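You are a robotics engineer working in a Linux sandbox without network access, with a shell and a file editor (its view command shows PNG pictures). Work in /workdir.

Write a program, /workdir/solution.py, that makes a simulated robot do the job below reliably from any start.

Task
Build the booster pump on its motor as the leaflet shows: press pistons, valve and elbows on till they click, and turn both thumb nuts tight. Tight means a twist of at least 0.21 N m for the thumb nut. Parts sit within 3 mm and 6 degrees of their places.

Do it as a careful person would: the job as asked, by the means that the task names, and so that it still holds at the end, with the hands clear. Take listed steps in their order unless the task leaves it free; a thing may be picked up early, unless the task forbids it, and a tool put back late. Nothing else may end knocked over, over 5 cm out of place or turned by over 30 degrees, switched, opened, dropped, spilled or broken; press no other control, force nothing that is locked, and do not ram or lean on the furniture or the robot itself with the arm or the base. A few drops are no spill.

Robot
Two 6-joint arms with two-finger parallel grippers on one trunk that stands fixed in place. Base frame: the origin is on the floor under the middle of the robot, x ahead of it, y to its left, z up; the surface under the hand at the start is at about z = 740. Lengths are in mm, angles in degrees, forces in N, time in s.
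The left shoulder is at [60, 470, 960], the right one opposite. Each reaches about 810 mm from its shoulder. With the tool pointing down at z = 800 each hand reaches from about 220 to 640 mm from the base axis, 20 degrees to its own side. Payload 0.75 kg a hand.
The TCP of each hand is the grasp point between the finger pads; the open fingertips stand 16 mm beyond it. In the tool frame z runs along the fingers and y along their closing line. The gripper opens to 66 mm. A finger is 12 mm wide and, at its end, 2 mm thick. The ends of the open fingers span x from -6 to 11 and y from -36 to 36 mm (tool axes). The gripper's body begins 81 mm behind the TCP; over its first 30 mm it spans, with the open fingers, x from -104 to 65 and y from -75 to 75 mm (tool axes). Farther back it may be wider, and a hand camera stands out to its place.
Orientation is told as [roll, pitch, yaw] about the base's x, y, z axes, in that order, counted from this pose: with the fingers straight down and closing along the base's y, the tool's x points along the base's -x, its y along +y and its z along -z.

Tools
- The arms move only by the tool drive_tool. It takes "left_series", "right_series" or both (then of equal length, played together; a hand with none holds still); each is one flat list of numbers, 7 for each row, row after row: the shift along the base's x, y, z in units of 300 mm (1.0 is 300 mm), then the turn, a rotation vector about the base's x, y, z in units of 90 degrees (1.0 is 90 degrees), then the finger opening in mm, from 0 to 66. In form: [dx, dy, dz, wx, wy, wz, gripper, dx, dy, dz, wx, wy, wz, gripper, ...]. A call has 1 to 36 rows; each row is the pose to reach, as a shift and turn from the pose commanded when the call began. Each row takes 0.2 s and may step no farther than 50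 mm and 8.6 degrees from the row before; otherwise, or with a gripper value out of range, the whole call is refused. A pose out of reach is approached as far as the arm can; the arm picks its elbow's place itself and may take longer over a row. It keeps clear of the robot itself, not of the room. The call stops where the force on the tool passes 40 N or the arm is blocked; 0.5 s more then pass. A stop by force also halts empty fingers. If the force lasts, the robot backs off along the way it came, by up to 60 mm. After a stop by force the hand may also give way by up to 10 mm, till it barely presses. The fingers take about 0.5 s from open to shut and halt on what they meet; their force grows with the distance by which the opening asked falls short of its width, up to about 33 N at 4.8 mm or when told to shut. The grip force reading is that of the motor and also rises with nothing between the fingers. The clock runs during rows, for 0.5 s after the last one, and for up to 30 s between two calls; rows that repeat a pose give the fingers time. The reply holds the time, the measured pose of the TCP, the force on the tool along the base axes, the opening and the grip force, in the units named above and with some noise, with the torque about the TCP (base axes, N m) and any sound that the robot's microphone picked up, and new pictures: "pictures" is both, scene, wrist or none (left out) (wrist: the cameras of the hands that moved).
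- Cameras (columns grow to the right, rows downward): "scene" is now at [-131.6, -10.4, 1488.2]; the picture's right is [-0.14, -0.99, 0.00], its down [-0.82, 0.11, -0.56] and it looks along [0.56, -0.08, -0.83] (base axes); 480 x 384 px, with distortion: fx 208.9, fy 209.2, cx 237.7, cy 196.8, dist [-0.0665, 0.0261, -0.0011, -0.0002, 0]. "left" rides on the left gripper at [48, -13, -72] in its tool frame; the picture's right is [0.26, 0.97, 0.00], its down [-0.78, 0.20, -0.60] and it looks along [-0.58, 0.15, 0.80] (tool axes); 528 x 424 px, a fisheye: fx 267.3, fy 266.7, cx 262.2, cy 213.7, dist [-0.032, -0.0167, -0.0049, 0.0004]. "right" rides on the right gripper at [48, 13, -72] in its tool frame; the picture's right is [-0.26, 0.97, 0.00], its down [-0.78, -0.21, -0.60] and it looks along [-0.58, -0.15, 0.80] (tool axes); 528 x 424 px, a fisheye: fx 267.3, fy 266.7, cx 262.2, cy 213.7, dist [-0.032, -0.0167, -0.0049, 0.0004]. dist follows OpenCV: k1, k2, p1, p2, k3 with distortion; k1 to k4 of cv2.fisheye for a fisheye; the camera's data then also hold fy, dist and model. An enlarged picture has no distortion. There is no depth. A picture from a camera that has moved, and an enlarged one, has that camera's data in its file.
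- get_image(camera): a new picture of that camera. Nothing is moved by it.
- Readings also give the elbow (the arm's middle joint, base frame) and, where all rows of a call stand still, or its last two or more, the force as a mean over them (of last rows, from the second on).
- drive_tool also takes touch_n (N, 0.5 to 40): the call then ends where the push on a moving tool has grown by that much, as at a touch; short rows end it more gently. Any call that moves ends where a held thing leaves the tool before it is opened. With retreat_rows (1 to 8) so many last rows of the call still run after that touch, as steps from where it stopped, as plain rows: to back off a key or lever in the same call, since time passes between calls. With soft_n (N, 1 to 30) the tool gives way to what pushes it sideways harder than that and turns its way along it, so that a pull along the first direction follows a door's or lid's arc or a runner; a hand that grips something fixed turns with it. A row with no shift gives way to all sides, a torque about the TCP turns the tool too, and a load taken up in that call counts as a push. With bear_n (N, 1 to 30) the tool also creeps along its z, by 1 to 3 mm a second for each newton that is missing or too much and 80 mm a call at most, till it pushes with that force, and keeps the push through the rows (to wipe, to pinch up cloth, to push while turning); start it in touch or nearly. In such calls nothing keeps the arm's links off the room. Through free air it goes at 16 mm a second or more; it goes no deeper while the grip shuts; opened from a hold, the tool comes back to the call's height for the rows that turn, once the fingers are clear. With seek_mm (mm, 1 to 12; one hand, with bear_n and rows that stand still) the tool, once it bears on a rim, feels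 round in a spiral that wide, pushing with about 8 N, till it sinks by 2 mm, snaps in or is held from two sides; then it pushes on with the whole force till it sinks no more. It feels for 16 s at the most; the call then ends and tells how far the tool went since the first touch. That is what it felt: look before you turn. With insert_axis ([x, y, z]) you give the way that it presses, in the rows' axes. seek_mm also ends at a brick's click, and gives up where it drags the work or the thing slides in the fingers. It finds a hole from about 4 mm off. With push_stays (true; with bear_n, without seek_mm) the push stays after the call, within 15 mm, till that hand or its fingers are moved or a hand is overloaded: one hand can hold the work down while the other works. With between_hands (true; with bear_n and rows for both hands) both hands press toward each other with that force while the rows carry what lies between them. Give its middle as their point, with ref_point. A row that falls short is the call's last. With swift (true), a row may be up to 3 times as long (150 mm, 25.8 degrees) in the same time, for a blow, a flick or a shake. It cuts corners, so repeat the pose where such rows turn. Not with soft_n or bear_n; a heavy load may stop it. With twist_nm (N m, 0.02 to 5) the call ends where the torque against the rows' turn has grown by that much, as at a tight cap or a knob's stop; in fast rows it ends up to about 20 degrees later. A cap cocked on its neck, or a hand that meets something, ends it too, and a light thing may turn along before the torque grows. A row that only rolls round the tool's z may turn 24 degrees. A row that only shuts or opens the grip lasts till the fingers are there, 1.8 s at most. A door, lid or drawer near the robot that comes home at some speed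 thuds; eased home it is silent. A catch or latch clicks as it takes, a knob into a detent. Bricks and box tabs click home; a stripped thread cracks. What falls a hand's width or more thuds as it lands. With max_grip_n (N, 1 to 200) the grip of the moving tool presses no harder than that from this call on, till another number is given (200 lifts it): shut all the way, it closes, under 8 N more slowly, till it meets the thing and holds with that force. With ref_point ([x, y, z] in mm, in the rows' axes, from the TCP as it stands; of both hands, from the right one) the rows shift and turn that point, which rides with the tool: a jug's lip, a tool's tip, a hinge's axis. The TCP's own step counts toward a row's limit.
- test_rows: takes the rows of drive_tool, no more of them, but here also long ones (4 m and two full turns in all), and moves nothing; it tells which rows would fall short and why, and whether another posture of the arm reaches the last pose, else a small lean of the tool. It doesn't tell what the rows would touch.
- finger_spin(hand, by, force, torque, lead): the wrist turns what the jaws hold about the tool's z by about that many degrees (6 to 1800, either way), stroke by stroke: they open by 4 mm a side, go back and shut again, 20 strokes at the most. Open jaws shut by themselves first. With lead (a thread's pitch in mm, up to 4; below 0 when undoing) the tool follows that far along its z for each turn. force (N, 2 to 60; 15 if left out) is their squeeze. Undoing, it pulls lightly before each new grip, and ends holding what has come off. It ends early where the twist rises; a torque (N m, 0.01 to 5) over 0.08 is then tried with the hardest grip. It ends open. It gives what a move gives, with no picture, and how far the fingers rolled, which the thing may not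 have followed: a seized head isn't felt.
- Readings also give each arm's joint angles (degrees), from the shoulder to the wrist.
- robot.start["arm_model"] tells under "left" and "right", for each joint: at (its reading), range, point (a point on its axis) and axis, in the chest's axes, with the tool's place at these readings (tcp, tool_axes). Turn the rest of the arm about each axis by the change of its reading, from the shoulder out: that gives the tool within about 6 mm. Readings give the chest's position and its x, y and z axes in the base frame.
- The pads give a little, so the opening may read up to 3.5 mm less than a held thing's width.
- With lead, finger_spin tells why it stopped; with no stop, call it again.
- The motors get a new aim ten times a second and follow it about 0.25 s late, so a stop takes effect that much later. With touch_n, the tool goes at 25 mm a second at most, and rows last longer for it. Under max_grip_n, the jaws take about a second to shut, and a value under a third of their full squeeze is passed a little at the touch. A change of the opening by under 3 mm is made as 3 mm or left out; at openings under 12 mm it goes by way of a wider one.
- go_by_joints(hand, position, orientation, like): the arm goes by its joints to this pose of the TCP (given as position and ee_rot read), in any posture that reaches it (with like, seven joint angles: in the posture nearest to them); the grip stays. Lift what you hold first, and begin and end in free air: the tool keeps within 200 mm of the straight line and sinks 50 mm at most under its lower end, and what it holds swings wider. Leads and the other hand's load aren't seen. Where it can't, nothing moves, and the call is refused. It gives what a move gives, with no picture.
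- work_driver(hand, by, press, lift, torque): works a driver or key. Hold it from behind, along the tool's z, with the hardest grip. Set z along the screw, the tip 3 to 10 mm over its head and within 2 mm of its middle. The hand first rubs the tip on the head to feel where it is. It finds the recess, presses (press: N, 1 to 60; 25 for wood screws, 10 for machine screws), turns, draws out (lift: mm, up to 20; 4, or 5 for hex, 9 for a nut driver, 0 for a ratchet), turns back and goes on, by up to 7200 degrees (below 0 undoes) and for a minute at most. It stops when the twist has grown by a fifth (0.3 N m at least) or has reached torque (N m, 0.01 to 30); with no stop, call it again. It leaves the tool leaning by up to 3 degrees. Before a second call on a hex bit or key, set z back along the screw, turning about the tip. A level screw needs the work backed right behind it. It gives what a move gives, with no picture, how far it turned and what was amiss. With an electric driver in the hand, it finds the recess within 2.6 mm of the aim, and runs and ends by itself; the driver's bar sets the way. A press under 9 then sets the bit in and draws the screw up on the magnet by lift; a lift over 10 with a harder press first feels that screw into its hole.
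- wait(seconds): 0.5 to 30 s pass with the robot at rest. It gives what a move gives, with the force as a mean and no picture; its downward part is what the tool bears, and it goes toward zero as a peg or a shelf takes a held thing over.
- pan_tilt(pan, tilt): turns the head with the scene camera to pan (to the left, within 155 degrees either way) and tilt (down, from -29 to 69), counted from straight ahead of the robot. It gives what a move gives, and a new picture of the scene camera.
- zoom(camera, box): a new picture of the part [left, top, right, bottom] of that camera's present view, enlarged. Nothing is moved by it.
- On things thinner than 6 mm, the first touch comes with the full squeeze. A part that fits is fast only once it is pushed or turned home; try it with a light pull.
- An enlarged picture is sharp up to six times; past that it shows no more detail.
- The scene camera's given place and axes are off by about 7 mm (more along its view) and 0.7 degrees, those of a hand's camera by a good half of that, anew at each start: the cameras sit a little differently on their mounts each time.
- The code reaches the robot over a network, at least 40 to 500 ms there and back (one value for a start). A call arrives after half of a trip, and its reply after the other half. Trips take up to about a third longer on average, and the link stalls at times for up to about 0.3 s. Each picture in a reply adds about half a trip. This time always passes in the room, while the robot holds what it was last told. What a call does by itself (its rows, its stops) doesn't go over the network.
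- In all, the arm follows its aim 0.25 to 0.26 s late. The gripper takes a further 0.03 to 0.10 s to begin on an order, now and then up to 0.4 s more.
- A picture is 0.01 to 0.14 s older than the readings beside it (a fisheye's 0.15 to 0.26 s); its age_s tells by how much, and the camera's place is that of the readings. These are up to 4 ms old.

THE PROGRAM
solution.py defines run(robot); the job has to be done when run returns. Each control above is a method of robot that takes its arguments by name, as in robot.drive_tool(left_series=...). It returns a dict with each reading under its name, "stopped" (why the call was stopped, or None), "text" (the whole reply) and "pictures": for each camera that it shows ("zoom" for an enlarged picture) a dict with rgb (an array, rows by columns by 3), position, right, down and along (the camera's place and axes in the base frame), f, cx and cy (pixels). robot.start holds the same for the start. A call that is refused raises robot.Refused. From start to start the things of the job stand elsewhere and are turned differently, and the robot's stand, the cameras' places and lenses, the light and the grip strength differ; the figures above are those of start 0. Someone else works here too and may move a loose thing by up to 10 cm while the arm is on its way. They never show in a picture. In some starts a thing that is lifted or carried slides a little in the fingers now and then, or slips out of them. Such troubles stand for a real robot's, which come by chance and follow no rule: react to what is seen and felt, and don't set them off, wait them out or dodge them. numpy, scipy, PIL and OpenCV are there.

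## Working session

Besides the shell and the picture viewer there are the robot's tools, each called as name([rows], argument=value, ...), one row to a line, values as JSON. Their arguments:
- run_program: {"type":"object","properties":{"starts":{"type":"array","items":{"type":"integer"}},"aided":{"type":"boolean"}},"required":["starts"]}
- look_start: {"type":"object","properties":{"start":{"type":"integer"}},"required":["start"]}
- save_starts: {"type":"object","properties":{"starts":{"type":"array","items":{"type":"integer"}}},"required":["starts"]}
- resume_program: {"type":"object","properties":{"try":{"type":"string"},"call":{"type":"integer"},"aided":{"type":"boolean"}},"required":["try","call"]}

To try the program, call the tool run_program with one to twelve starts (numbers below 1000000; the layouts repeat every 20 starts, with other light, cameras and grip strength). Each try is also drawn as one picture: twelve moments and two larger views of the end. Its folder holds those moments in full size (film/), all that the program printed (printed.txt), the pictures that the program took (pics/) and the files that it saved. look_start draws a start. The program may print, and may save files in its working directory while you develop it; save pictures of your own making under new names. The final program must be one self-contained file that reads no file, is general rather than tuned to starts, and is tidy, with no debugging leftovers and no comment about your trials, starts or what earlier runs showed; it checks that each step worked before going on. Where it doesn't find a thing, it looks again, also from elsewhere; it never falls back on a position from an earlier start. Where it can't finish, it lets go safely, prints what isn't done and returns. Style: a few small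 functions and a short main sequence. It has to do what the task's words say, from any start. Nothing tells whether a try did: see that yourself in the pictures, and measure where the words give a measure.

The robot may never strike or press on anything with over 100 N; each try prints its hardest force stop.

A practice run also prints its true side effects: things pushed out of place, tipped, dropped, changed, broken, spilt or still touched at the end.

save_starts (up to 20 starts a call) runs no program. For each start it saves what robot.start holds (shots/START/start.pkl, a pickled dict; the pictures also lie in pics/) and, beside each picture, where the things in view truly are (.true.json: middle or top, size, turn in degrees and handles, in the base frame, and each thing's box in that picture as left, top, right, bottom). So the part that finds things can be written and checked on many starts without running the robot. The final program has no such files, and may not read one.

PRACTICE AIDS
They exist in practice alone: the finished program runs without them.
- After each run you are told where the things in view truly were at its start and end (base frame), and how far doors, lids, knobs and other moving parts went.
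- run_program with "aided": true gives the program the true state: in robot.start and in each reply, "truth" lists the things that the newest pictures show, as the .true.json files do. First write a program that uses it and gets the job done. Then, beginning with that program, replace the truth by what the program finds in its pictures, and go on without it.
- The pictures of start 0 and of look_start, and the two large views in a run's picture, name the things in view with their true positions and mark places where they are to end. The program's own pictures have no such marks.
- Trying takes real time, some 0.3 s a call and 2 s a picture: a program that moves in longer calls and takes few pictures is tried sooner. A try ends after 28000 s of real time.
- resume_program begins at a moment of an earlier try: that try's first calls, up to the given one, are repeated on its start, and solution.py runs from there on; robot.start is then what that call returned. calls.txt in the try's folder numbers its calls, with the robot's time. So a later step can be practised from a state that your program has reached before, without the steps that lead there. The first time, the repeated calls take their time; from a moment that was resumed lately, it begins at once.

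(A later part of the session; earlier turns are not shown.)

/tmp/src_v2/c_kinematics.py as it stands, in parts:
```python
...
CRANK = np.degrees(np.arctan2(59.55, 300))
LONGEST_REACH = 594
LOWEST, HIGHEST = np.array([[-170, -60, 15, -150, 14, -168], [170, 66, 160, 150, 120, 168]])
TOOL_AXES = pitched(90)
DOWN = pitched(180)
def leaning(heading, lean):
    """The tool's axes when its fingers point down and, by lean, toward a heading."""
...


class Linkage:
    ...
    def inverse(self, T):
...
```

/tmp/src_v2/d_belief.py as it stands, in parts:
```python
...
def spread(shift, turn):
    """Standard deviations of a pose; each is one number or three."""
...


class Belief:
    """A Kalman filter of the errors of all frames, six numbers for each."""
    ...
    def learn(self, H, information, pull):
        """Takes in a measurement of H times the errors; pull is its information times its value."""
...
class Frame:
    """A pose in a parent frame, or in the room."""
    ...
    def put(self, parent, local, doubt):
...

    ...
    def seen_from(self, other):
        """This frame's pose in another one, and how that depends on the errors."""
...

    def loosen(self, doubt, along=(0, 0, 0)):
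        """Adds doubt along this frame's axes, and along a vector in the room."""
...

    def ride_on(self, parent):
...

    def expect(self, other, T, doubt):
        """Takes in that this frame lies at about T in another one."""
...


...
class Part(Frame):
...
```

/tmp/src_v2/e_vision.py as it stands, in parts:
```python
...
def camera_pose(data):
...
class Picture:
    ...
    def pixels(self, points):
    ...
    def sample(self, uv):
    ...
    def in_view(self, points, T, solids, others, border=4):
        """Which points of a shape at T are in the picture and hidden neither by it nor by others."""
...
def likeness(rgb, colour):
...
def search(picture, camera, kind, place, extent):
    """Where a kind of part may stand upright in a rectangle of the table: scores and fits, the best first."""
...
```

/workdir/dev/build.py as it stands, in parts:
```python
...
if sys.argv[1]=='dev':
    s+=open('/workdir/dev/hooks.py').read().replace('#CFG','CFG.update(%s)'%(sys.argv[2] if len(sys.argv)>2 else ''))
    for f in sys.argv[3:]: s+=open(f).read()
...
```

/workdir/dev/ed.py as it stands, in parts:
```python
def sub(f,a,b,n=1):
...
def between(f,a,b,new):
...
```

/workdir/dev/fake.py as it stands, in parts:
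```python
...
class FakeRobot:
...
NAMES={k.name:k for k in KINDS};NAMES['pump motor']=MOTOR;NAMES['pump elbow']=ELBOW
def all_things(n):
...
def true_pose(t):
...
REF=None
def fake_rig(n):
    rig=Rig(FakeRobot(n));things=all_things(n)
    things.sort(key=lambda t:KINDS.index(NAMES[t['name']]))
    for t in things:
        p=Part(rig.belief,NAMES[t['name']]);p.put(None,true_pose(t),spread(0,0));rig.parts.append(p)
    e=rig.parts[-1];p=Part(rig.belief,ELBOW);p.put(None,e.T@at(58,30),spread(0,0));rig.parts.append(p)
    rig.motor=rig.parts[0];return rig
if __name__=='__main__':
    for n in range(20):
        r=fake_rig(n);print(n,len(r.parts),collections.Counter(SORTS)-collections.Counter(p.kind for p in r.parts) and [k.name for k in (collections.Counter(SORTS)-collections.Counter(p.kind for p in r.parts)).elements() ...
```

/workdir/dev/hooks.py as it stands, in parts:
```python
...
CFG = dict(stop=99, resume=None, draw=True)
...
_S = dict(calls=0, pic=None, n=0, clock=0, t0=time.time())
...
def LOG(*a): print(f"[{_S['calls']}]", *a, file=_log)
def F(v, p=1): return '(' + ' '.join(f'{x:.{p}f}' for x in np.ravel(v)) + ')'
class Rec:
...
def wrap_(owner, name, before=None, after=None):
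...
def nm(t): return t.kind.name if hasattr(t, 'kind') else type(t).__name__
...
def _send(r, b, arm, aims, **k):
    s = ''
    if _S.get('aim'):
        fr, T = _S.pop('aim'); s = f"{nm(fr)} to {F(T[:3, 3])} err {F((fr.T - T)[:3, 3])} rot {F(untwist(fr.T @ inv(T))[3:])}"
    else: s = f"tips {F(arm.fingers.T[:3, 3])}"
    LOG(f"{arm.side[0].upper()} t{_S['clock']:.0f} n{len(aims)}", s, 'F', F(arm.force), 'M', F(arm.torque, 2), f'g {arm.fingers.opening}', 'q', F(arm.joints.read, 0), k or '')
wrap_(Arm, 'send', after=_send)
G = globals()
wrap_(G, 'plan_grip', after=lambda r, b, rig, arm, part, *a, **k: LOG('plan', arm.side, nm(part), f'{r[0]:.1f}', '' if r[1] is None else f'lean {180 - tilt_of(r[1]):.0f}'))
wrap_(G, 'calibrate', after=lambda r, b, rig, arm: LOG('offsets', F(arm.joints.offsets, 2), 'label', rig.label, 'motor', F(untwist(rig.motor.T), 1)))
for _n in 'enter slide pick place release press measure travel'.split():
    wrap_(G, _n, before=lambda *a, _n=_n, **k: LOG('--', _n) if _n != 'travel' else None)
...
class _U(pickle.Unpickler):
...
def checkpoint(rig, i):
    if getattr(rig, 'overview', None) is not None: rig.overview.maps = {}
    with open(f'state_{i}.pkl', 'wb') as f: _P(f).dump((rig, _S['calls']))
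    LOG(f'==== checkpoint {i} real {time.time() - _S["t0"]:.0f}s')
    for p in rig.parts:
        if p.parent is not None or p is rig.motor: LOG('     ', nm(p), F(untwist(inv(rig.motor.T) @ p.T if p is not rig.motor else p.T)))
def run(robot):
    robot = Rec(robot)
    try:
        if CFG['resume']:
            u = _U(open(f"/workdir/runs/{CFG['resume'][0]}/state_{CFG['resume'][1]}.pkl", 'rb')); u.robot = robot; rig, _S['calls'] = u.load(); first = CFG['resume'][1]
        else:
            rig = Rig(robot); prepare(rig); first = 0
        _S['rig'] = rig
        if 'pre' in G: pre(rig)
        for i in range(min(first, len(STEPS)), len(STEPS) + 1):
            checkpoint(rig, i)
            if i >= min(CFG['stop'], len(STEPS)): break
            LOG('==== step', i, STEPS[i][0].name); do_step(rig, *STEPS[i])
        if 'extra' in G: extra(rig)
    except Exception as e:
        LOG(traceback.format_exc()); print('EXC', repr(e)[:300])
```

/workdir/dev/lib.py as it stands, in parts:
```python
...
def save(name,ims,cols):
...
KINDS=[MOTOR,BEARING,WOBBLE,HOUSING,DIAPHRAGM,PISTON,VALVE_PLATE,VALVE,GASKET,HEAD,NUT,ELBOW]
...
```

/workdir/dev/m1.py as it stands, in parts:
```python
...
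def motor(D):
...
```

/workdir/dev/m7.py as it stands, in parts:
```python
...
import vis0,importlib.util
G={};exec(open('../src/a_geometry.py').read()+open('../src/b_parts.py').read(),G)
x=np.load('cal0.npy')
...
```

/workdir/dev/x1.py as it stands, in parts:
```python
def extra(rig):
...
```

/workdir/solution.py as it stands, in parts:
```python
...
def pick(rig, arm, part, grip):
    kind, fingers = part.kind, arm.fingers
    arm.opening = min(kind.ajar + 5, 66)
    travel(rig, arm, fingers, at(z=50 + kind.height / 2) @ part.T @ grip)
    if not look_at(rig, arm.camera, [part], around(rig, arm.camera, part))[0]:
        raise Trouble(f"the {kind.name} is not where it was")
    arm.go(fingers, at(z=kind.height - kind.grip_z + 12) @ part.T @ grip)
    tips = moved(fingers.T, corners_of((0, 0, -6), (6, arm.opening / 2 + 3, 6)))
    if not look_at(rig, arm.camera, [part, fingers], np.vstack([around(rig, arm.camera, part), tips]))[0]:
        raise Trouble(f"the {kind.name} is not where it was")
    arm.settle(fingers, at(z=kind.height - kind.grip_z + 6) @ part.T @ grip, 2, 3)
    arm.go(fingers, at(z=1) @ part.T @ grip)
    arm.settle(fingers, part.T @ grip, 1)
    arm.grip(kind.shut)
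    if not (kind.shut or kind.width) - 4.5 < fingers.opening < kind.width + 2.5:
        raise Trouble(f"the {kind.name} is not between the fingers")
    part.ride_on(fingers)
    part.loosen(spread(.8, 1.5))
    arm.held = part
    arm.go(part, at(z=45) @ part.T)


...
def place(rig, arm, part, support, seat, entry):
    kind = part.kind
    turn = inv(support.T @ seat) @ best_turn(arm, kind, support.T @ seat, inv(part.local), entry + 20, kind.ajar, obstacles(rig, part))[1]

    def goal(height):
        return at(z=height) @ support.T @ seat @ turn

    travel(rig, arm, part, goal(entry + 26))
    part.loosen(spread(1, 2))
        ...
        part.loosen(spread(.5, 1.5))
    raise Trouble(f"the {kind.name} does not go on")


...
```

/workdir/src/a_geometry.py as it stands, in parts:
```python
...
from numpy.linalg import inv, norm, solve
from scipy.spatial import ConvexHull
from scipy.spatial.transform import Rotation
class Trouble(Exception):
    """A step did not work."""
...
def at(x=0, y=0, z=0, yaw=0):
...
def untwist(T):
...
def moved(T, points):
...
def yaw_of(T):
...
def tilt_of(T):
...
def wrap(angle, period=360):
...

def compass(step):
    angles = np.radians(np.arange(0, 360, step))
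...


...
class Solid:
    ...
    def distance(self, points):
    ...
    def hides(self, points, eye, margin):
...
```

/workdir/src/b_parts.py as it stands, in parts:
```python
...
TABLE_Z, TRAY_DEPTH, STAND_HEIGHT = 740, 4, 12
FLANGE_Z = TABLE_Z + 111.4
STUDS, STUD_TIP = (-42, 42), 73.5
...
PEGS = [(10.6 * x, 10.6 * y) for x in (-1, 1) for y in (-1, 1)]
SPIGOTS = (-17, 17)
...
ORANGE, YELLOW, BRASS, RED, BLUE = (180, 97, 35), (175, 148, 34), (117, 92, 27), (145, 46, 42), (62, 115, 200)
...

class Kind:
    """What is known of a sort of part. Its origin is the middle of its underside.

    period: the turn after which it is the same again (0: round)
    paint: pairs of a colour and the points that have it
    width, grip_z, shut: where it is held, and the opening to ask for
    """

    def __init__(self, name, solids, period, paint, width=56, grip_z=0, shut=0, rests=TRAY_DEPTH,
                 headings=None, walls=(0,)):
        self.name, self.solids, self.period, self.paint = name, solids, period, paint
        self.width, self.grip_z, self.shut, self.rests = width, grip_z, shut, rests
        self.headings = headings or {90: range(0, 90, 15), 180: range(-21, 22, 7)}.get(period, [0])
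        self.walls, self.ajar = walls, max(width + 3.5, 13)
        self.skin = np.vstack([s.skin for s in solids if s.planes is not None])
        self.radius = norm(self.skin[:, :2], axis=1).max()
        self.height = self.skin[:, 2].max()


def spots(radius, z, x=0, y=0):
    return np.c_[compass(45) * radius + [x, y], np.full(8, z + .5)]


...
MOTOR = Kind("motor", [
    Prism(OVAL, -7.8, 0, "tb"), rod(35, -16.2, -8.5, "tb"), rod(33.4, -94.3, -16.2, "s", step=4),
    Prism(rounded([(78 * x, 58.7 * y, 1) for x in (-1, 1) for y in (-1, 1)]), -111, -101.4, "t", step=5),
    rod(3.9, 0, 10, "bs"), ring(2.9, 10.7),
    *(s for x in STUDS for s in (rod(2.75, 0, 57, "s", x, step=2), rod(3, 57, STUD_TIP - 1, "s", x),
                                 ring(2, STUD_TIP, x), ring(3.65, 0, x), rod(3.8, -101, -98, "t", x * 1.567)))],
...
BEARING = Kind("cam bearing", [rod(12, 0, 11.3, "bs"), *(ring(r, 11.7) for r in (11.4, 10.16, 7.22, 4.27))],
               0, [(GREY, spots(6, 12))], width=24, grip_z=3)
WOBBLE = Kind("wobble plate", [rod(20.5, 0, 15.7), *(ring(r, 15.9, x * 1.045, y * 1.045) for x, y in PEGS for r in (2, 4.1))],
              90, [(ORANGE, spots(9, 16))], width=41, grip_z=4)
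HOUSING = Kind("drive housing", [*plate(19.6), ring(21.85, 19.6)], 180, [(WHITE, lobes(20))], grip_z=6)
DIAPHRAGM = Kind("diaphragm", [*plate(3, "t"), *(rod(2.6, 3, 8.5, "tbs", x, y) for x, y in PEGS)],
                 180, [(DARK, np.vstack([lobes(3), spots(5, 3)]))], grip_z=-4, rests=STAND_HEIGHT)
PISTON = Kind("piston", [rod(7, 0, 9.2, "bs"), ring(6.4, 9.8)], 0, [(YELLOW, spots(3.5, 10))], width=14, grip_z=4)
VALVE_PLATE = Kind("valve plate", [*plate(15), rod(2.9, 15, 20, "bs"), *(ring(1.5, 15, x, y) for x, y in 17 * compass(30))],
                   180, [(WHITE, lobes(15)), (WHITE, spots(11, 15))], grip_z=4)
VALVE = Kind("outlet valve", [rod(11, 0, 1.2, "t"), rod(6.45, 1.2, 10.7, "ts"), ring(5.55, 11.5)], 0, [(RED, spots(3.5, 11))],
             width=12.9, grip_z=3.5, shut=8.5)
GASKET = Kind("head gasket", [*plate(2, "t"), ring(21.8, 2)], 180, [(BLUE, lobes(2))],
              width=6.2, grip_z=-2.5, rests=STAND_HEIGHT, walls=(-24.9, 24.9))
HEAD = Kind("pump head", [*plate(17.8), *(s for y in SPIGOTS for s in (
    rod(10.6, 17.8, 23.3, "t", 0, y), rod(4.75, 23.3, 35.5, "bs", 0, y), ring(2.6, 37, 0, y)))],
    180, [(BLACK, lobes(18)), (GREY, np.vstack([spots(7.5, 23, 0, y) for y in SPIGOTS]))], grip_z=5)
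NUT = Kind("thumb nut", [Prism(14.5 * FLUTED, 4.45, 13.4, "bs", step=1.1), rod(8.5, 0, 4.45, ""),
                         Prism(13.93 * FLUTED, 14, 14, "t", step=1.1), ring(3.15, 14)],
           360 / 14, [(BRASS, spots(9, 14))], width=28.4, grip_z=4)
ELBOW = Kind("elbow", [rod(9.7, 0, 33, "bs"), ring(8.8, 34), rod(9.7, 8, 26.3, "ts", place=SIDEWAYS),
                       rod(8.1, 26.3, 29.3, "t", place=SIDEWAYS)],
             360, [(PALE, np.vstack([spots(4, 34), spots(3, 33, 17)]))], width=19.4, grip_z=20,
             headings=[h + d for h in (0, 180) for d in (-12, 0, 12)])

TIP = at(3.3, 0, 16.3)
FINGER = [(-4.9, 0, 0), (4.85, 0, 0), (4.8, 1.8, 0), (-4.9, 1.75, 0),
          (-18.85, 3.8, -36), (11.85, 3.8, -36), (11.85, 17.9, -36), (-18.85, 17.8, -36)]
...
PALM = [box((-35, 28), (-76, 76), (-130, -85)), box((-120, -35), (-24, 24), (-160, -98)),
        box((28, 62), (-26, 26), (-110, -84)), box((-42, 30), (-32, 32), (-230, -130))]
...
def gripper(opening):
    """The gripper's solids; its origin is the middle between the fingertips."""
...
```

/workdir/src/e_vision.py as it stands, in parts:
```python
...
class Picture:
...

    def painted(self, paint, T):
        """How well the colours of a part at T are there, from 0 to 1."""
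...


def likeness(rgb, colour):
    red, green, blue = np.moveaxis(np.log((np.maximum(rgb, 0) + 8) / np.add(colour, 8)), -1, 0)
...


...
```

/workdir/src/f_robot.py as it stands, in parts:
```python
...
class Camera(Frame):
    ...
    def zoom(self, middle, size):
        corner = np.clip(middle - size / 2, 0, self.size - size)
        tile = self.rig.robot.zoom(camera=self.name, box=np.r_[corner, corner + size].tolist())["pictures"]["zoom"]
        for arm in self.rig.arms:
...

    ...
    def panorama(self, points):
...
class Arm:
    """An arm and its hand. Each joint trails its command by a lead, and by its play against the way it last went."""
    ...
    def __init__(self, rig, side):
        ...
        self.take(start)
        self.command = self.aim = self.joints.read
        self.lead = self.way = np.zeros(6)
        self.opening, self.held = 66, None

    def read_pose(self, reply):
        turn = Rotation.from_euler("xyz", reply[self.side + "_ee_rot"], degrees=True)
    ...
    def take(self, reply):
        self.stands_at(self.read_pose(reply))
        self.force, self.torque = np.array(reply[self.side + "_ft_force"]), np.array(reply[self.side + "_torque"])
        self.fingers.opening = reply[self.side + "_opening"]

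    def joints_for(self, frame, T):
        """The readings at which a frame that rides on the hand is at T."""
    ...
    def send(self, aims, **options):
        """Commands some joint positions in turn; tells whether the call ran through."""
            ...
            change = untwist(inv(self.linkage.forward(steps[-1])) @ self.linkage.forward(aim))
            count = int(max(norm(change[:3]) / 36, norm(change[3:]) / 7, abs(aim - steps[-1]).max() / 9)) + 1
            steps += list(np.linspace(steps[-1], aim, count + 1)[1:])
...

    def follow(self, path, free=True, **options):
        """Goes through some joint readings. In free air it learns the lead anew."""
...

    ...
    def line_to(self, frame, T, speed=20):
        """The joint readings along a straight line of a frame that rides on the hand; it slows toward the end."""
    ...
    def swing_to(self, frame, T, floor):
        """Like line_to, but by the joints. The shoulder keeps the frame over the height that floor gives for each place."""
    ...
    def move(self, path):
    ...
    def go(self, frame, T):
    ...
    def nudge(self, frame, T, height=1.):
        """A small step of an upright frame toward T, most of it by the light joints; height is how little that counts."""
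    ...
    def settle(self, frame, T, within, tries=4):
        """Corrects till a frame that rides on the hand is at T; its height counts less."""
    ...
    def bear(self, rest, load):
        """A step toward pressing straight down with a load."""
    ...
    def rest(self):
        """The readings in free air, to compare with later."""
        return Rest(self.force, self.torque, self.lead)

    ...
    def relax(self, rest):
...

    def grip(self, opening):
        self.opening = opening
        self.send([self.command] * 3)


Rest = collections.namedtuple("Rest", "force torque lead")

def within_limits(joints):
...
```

```bash
cd /workdir
ls -d runs/* | tr '\n' ' '; for d in runs/007* runs/03[2-5]*; do echo $d $(stat -c %y $d/log.txt $d/printed.txt $d/calls.txt 2>/dev/null| cut -c12-19) $(ls -tr $d/pics | head -1 | xargs -I{} stat -c %y $d/pics/{} | cut -c12-19); done; grep "==== checkpoint" runs/009*/log.txt runs/012*/log.txt runs/028*/log.txt runs/029*/log.txt | cut -c1-80; head -5 runs/035*/calls.txt; tail -3 runs/035*/calls.txt; grep -c zoom runs/035*/calls.txt
```

```text
runs/002_start0 runs/003_start0 runs/004_start0 runs/005_start0 runs/006_start0 runs/007_start1 runs/007_start12 runs/007_start17 runs/007_start19 runs/007_start2 runs/007_start5 runs/007_start7 runs/007_start9 runs/008_start0 runs/009_start0 runs/010_start0 runs/011_start0 runs/012_start0 runs/013_start0 runs/014_start0 runs/015_start0 runs/016_start0 runs/017_start0 runs/018_start0 runs/019_start0 runs/020_start0 runs/021_start0 runs/022_start0 runs/023_start0 runs/024_start0 runs/025_start0 runs/026_start0 runs/027_start0 runs/028_start0 runs/029_start0 runs/030_start0 runs/031_start0 runs/032_start0 runs/033_start0 runs/034_start0 runs/035_start0 runs/007_start1 00:55:36 00:00:00 00:00:00
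runs/007_start12 00:55:49 00:00:00 00:00:00
runs/007_start17 00:55:48 00:00:00 00:00:00
runs/007_start19 00:55:36 00:00:00 00:00:00
runs/007_start2 00:55:36 00:00:00 00:00:00
runs/007_start5 00:55:48 00:00:00 00:00:00
runs/007_start7 00:55:49 00:00:00 00:00:00
runs/007_start9 00:55:36 00:00:00 00:00:00
runs/032_start0 03:29:52 03:08:16 00:00:00 00:00:00
runs/033_start0 03:43:19 03:33:57 00:00:00 00:00:00
runs/034_start0 04:12:00 03:46:03 00:00:00 00:00:00
runs/035_start0 05:13:14 04:40:55 00:00:00 00:00:00
runs/009_start0/log.txt:[28] ==== checkpoint 0 real 84s
runs/009_start0/log.txt:[72] ==== checkpoint 1 real 147s
runs/009_start0/log.txt:[116] ==== checkpoint 2 real 210s
runs/009_start0/log.txt:[170] ==== checkpoint 3 real 291s
runs/012_start0/log.txt:[72] ==== checkpoint 1 real 119s
runs/012_start0/log.txt:[114] ==== checkpoint 2 real 191s
runs/012_start0/log.txt:[173] ==== checkpoint 3 real 291s
runs/012_start0/log.txt:[229] ==== checkpoint 4 real 372s
runs/012_start0/log.txt:[274] ==== checkpoint 5 real 486s
runs/012_start0/log.txt:[326] ==== checkpoint 6 real 610s
runs/028_start0/log.txt:[482] ==== checkpoint 9 real 1s
runs/028_start0/log.txt:[523] ==== checkpoint 10 real 115s
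runs/028_start0/log.txt:[558] ==== checkpoint 11 real 238s
runs/028_start0/log.txt:[591] ==== checkpoint 12 real 341s
runs/029_start0/log.txt:[523] ==== checkpoint 10 real 118s
runs/029_start0/log.txt:[561] ==== checkpoint 11 real 222s
runs/029_start0/log.txt:[598] ==== checkpoint 12 real 382s
1 4.4 s drive_tool
2 8.7 s drive_tool
3 9.1 s zoom
4 9.6 s zoom
5 10.2 s zoom
931 1530.6 s drive_tool
932 1531.1 s zoom
933 1533.2 s drive_tool
141
```

```bash
cd /workdir
cat dev/p1.py; cd dev; time python3 p1.py
```

```text
from fake import *
for n in map(int,sys.argv[1:] or range(20)):
    rig=fake_rig(n);s=f'{n:2}'
    if n==0: print(rig.parts[-1].T@[9.8,0,0,1])
    for kind,on,seat,*m in STEPS:
        part=next(p for p in rig.parts if p.kind is kind and p.parent is None);sup=next(p for p in rig.parts if p.kind is on)
        c,g,a=min([(*plan_grip(rig,a,part,part.T,sup.T@seat,kind.grip_z),a) for a in rig.arms],key=lambda e:e[0])
        s+=f' {kind.name[:4]}:'+('   -    ' if g is None else f'{a.side[0]}{c:4.1f}/{180-tilt_of(g):2.0f}')
        part.put(sup,seat,spread(0,0))
    print(s)
[ 442.01 -349.92  744.      1.  ]
 0 cam :r 4.8/35 wobb:r 4.8/25 driv:l 3.2/15 diap:l 4.5/10 pist:r 2.5/15 pist:r 4.5/30 pist:r 4.2/20 pist:r 8.9/20 valv:l 2.7/10 outl:r 2.3/15 head:l 2.3/10 pump:r 8.2/40
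 1 cam :r 4.7/35 wobb:r 5.7/35 driv:l 3.4/15 diap:l 5.0/15 pist:r 4.3/30 pist:r 3.0/20 pist:r 6.4/40 pist:r 5.3/20 valv:l 2.5/15 outl:r 2.7/20 head:l 2.4/15 pump:r12.6/45
 2 cam :r 1.4/10 wobb:r 1.5/10 driv:l 7.1/45 diap:l10.4/40 pist:r 1.9/ 5 pist:r 3.1/ 5 pist:r 2.0/10 pist:r 5.2/20 valv:l11.9/45 outl:r 1.5/10 head:l 6.2/30 pump:r 1.9/10
 3 cam :r 4.8/35 wobb:r 5.3/35 driv:l 3.6/20 diap:l 4.9/15 pist:r 3.8/30 pist:r 6.3/40 pist:r 5.4/30 pist:r14.0/30 valv:l 2.9/15 outl:r 3.6/30 head:l 2.4/15 pump:r12.0/40
 4 cam :r 2.9/20 wobb:r 2.4/20 driv:l 5.6/40 diap:l 7.9/40 pist:r 2.8/20 pist:r 3.2/20 pist:r 3.6/25 pist:r 5.1/20 valv:l 6.2/35 outl:r 2.3/20 head:l 5.5/35 pump:r 3.1/20
 5 cam :r 5.7/40 wobb:r 4.4/35 driv:l 6.8/40 diap:l 8.7/40 pist:r 4.5/35 pist:r 5.6/40 pist:r 5.6/40 pist:r 7.2/40 valv:l 7.6/40 outl:r 4.8/40 head:l 6.0/35 pump:r 5.1/35
 6 cam :r 4.4/35 wobb:r 8.2/40 driv:l 5.3/40 diap:l 8.2/40 pist:r 2.8/25 pist:r 4.7/30 pist:r 4.9/25 pist:r10.3/25 valv:l 6.9/40 outl:r 2.7/25 head:l 8.5/45 pump:   -    
 7 cam :r 4.5/30 wobb:r 3.4/30 driv:l 4.9/30 diap:l 7.0/25 pist:r 4.4/30 pist:r 5.9/40 pist:r 4.7/30 pist:r11.1/25 valv:l 5.3/25 outl:r 3.6/30 head:l 3.9/25 pump:r 4.1/30
 8 cam :r 1.2/ 0 wobb:r 1.3/ 0 driv:l 4.7/30 diap:l 6.9/30 pist:r 1.9/ 5 pist:r 2.4/ 5 pist:r 2.0/ 0 pist:r 5.3/20 valv:l 5.5/35 outl:r 1.4/ 0 head:l 4.5/25 pump:r 1.7/ 0
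 9 cam :r 2.2/15 wobb:r 1.7/15 driv:l 8.1/45 diap:l10.0/45 pist:r 2.5/15 pist:r 4.2/20 pist:r 3.0/10 pist:r 5.4/10 valv:l 8.1/45 outl:r 2.1/15 head:l 5.9/30 pump:r 2.1/15
10 cam :r 2.5/15 wobb:r 1.8/15 driv:   -     diap:l10.0/45 pist:r 2.9/20 pist:r 3.5/20 pist:r 3.1/15 pist:r 5.6/20 valv:   -     outl:r 2.3/15 head:l 7.7/25 pump:r 2.4/15
11 cam :r 1.1/ 5 wobb:r 1.2/ 5 driv:   -     diap:l 8.0/30 pist:r 1.8/ 0 pist:r 1.9/ 0 pist:r 2.0/ 5 pist:r 5.2/15 valv:l 5.7/15 outl:r 1.5/ 5 head:l 3.0/15 pump:r 1.7/ 5
12 cam :r 2.8/20 wobb:r 2.2/20 driv:   -     diap:   -     pist:r 3.0/20 pist:r 7.8/20 pist:r 3.3/25 pist:r 5.7/30 valv:   -     outl:r 2.5/20 head:   -     pump:r 2.8/25
13 cam :r 1.5/10 wobb:r 1.5/10 driv:l 6.3/40 diap:l 8.9/40 pist:r 2.0/ 5 pist:r 2.7/ 5 pist:r 1.8/ 5 pist:r 5.5/15 valv:l 9.0/45 outl:r 1.5/10 head:l 6.6/35 pump:r 2.0/10
14 cam :r 4.7/35 wobb:r 4.7/25 driv:l 3.3/20 diap:l 4.6/15 pist:r 2.9/20 pist:r 4.3/30 pist:r 5.2/20 pist:r 9.8/20 valv:l 3.2/15 outl:r 2.7/20 head:l 2.9/20 pump:r 5.8/35
15 cam :r 4.7/30 wobb:r 3.2/30 driv:   -     diap:   -     pist:r 4.1/35 pist:r 6.8/30 pist:r 4.1/30 pist:r 8.2/45 valv:   -     outl:r 3.9/30 head:   -     pump:r 4.1/30
16 cam :r 5.2/40 wobb:r 3.8/30 driv:l 6.0/40 diap:l 8.1/40 pist:r 4.3/30 pist:r 4.2/30 pist:r 5.2/35 pist:r 6.0/25 valv:l 6.9/40 outl:r 3.7/30 head:l 6.1/35 pump:r 4.6/30
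17 cam :r 2.3/15 wobb:r 2.0/15 driv:   -     diap:r 8.5/45 pist:r 2.5/15 pist:r 2.7/10 pist:r 3.2/15 pist:r 4.9/15 valv:   -     outl:r 1.7/10 head:   -     pump:r 2.7/15
18 cam :r 1.3/ 5 wobb:r 1.3/ 5 driv:   -     diap:l 8.9/40 pist:r 1.9/ 0 pist:r 2.9/ 5 pist:r 2.6/ 5 pist:r 5.4/15 valv:l14.7/45 outl:r 1.5/ 5 head:l 9.6/30 pump:r 1.8/ 5
19 cam :r 3.1/20 wobb:r 2.4/20 driv:   -     diap:   -     pist:r 2.2/10 pist:r 4.1/30 pist:r 3.3/ 5 pist:r 6.5/10 valv:   -     outl:r 1.7/10 head:   -     pump:r 3.1/20
real	1m39.039s
user	1m38.638s
sys	0m0.362s
```

```bash
cd /workdir && python3 - <<'EOF'
from PIL import Image
ims=[Image.open(f'shots/{n}/pics/000_scene.png').crop((70,70,430,300)).resize((468,299)) for n in (6,10,12,15,17,18,19,5,16)]
M=Image.new('RGB',(1404,897))
for k,i in enumerate(ims): M.paste(i,(k%3*468,k//3*299))
M.save('/tmp/m.jpg',quality=90)
EOF
```

```text
(no output)
```

View /tmp/m.jpg

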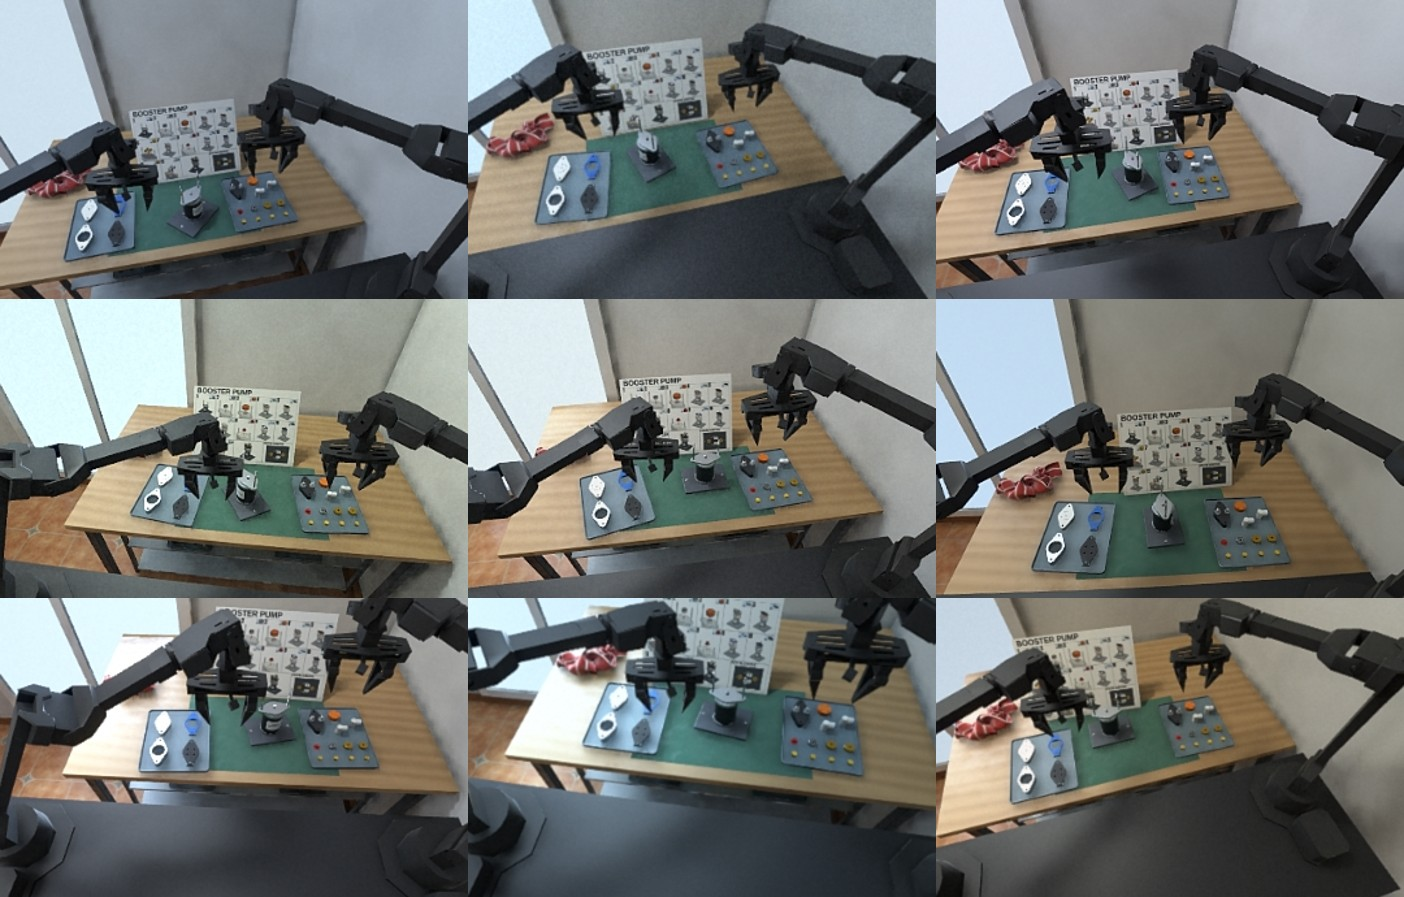

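```bash
cd /workdir && rm -rf /tmp/src_v3 && cp -r src /tmp/src_v3 && cd dev && python3 - <<'EOF'
from ed import *
# ---- parts
between('src/b_parts.py','class Kind:','def spots','''class Kind:
    """What is known of a sort of part. Its origin is the middle of its underside.

    period: the turn after which it is the same again (0: round)
    paint: pairs of a colour and the points that have it
    rests: how far above the table it lies at first
    width, grip_z, headings, walls: where it can be held; shut: the opening to ask for
    """

    def __init__(self, name, solids, period, paint, rests=TRAY_DEPTH, width=56, grip_z=0, headings=None,
                 walls=(0,), shut=0, clicks=False):
        self.name, self.solids, self.period, self.paint, self.rests = name, solids, period, paint, rests
        self.width, self.grip_z, self.walls, self.shut, self.clicks = width, grip_z, walls, shut, clicks
        self.headings = headings or {90: range(0, 90, 15), 180: range(-21, 22, 7)}.get(period, [0])
        self.ajar = max(width + 3.5, 13)
        self.skin = np.vstack([s.skin for s in solids if s.planes is not None])
        self.radius = norm(self.skin[:, :2], axis=1).max()
        self.bottom, self.height = self.skin[:, 2].min(), self.skin[:, 2].max()


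''')
sub('src/b_parts.py','''0, [(YELLOW, spots(3.5, 10))], width=14, grip_z=4)''','''0, [(YELLOW, spots(3.5, 10))],
              width=14, grip_z=4, clicks=True)''')
sub('src/b_parts.py','shut=8.5)','shut=8.5, clicks=True)')
sub('src/b_parts.py','for d in (-12, 0, 12)])','for d in (-12, 0, 12)], clicks=True)')
sub('src/c_kinematics.py','LONGEST_REACH = 594\n','')
sub('src/a_geometry.py','from scipy.spatial import ConvexHull','from scipy.spatial import ConvexHull, KDTree')
sub('src/a_geometry.py','''def compass(step):''','''def least(entries, default=None):
    """The entry that begins with the smallest number."""
    return min(entries, key=lambda entry: entry[0], default=default)


def corners_of(middle, half):
    return np.array(list(itertools.product(*zip(np.subtract(middle, half), np.add(middle, half)))))


def grid(middle, half, step):
    offsets = np.arange(-half, half + 1, step)
    return np.array(list(itertools.product(offsets, offsets))) + middle


def compass(step):''')
# ---- vision
between('src/e_vision.py','    def painted(','def likeness','''    def colours(self, points, T):
        return self.sample(self.pixels(moved(T, points))[None])[0]

    def painted(self, paint, T, others=()):
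        """How well the colours of a part at T are there, from 0 to 1."""
        shown = [(colour, points[self.in_view(points, T, (), others)]) for colour, points in paint]
        return np.mean([np.median(likeness(self.colours(points, T), colour)) for colour, points in shown if len(points)] or 0)


''')
# ---- robot
sub('src/f_robot.py','self.rig.robot.zoom(camera=self.name,','self.rig.call("zoom", camera=self.name,')
sub('src/f_robot.py','''        self.force, self.torque = np.array(reply[self.side + "_ft_force"]), np.array(reply[self.side + "_torque"])
''','''        self.force, self.twist = np.array(reply[self.side + "_ft_force"]), reply[self.side + "_torque"][2]
''')
sub('src/f_robot.py','norm(change[3:]) / 7, abs(aim - steps[-1]).max() / 9)','norm(change[3:]) / 8.2, abs(aim - steps[-1]).max() / 11)')
sub('src/f_robot.py','''                self.command = self.aim = self.joints.read
                return False
''','''                self.command = self.aim = self.joints.read
                if self.held and "left the tool" in reply["text"]:
                    self.lose_hold()
                return False
''')
sub('src/f_robot.py','''    def follow(self, path''','''    def lose_hold(self):
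        part, self.held = self.held, None
        self.rig.lose(part, "slipped out of the fingers")

    def follow(self, path''')
sub('src/f_robot.py','Rest(self.force, self.torque, self.lead)','Rest(self.force, self.lead)')
sub('src/f_robot.py','"force torque lead"','"force lead"')
sub('src/f_robot.py','''    def grip(self, opening):
        self.opening = opening
        self.send([self.command] * 3)
''','''    def grip(self, opening, force=200):
        self.opening = opening
        self.send([self.command] * 2, max_grip_n=force)
''')
EOF
cd .. && cat > src/g_rig.py <<'EOF'
# ---------------------------------------------------------------- seeing

KIT = [MOTOR, BEARING, WOBBLE, HOUSING, DIAPHRAGM, *[PISTON] * 4, VALVE_PLATE, VALVE, GASKET, HEAD, *[NUT, ELBOW] * 2]
BENCH = (470, -50), (250, 510)


class Rig:
    """The robot, with all that it believes of itself and the parts."""

    def __init__(self, robot):
        self.robot, self.belief = robot, Belief()
        self.left, self.right = self.arms = Arm(self, "left"), Arm(self, "right")
        self.neck = Frame(self.belief, None, camera_pose(robot.start["pictures"]["scene"]), spread(0, 0))
        self.scene = Camera(self, "scene", self.neck, np.eye(4), spread((6, 6, 9), .6))
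        self.parts, self.lost = [], [Part(self.belief, kind) for kind in KIT]
        self.motor = self.lost[0]
        self.clutter, self.label, self.clicked = None, 0, False

    def call(self, tool, **arguments):
        try:
            reply = getattr(self.robot, tool)(**arguments)
        except self.robot.Refused as refusal:
            raise Trouble(f"{tool} was refused: {refusal}")
        if "left_position" in reply:
            for arm in self.arms:
                arm.take(reply)
        self.clicked |= any(sound in str(reply.get("heard")) for sound in ("snap", "click"))
        return reply

    def other(self, arm):
        return self.left if arm is self.right else self.right

    def lose(self, part, how):
        """Gives up what is known of a part's place, and ends the attempt."""
        part.ride_on(None)
        self.parts.remove(part)
        self.lost.append(part)
        raise Trouble(f"the {part.kind.name} {how}")

    def hiders(self, camera, thing):
        """What may stand between a camera and a thing."""
        view, place = inv(camera.T), thing.T[:3, 3]
        return [(view @ other.T, other.solids, .8 if isinstance(other, Fingers) else -.25)
                for other in self.parts + [arm.fingers for arm in self.arms]
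                if other is not thing and norm(other.T[:3, 3] - place) < (400 if isinstance(other, Fingers) else 130)]

    def locate(self, picture, camera, thing):
        """Fits a thing to a picture and takes that in, if it fits."""
        T, H = thing.seen_from(camera)
        fit = picture.fit(thing.solids, T, H @ self.belief.cov @ H.T + np.diag(spread(.1, .05) ** 2), self.hiders(camera, thing))
        fits = fit.merit >= (.4 if isinstance(thing, Fingers) else .5)
        if fits:
            self.belief.learn(H, fit.information, fit.pull)
        return fits

    def around(self, camera, part):
        """Points round where a camera expects a part, the wider the more that is in doubt."""
        H = part.seen_from(camera)[1][:3]
        half = part.kind.radius + 2 + 2 * np.sqrt(np.trace(H @ self.belief.cov @ H.T))
        return moved(part.T, np.vstack([np.c_[compass(45) * half, np.full(8, z)] for z in (part.kind.bottom, part.kind.height)]))

    def look(self, camera, part, *doubts):
        """Looks at a part, allowing for one more doubt each time, till it fits."""
        for doubt in doubts:
            part.loosen(doubt)
            if self.locate(camera.picture(self.around(camera, part)), camera, part):
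                return True
        return False


def spot_parts(rig, picture, camera, kinds, place, extent):
    """Searches a picture for parts of some kinds; yields each new one's kind and its pose in the camera's frame."""
    found = [(score, kind, fit.T) for kind in kinds for score, fit in search(picture, camera.T, kind, place, extent)]
    for score, kind, T in sorted(found, key=lambda each: -each[0]):
        behind = moved(camera.T, 1.2 * moved(T, [[0, 0, kind.height / 2]]))
        if score > .35 and not any(solid.hides(moved(inv(part.T), behind), (inv(part.T) @ camera.T)[:3, 3], 2)[0]
                                   for part in rig.parts for solid in part.solids):
            yield kind, T


def adopt(rig, picture, camera, part, T):
    """Takes in that a lost part stands upright where a picture shows it."""
    seen_before, kind = part.T[2, 3] > 0, part.kind
    if kind is MOTOR and abs(wrap(yaw_of(camera.T @ T) - yaw_of(part.T))) > 90:
        T = T @ at(yaw=180)
    rig.lost.remove(part)
    rig.parts.append(part)
    part.put(camera, T, spread(1.5, 2))
    part.loosen(spread(0, 0), .02 * (part.T - camera.T)[:3, 3])
    rig.locate(picture, camera, part)
    part.ride_on(None)
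    level, doubt = (TRAY_DEPTH, 4) if seen_before and kind is not MOTOR else (kind.rests, .5)
    part.expect(None, at(*part.T[:2, 3], TABLE_Z + level, yaw_of(part.T)), spread((999, 999, doubt), (.15, .15, 999)))


def views(rig):
    """Pictures of the bench from one place after another, each with its camera and the area to search."""
    for arm in rig.arms:
        park(rig, arm)
    for turned in (False, True):
        if turned:
            rig.neck.local = camera_pose(rig.call("pan_tilt", pan=-4, tilt=50)["pictures"]["scene"])
        yield rig.scene.panorama(corners_of((*BENCH[0], TABLE_Z + 25), (*BENCH[1], 25))), rig.scene, *BENCH
    for arm, side in ((rig.right, -1), (rig.left, 1)):
        for y in (290, 50):
            place = np.add(rig.motor.T[:2, 3] if rig.motor in rig.parts else BENCH[0], (-20, side * y))
            travel(rig, arm, arm.fingers, viewpoint(arm, (*place, TABLE_Z), 0, (5, 15, 25, 35), (380, 450, 520)))
            yield arm.camera.panorama(corners_of((*place, TABLE_Z), (150, 150, 0))), arm.camera, place, (150, 150)
        park(rig, arm)


def find(rig):
    """Searches for the lost parts, the motor first, till all are found or no view is left."""
    for picture, camera, place, extent in views(rig):
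        for kinds in ({MOTOR}, set(KIT) - {MOTOR}):
            for kind, T in spot_parts(rig, picture, camera, kinds & {part.kind for part in rig.lost}, place, extent):
                part = next((part for part in rig.lost if part.kind is kind), None)
                if part:
                    adopt(rig, picture, camera, part, T)
        if camera is rig.scene and rig.motor in rig.parts:
            rig.label += label_side(picture, camera, rig.motor)
            rig.clutter = clutter(picture, camera, rig.motor)
        if not rig.lost:
            return


def clutter(picture, camera, motor):
    """The points of the table that do not look like the mat on which the motor stands."""
    view, points = inv(camera.T), grid(motor.T[:2, 3], 280, 5)
    around_base = moved(motor.T, np.c_[compass(10) * (105, 85), np.full(36, MOTOR.bottom)])
    mat = np.median(picture.colours(around_base, view), 0)
    return points[likeness(picture.colours(np.c_[points, np.full(len(points), TABLE_Z)], view), mat) < .35]


def label_side(picture, camera, motor):
    """Evidence that the label is on the motor's -y side (above 0) or opposite (below 0)."""
    T, votes = motor.seen_from(camera)[0], 0
    eye = inv(T)[:2, 3]
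    for side, angle in itertools.product((-1, 1), np.radians(np.arange(-36, 37, 6))):
        outward = side * np.array([np.sin(angle), -np.cos(angle)])
        points = np.array([[*outward * 33.8, z] for z in (-38, -44, -60, -66, -78, -84)])
        if outward @ eye > .5 * norm(eye) and picture.in_view(points, T, motor.solids, ()).all():
            light = picture.colours(points, T).mean(1) + 10
            votes += side * np.clip(np.log(np.median(light[:4]) / light[4:].mean()) - .45, -.45, .45)
    return votes


def calibrate(rig, arm):
    """Learns the errors of an arm and its camera from the motor and the hand's own fingers."""
    camera, motor, seen = arm.camera, rig.motor, 0
    rig.locate(camera.picture(moved(arm.fingers.T, corners_of((0, 0, -14), (12, 42, 18)))), camera, arm.fingers)
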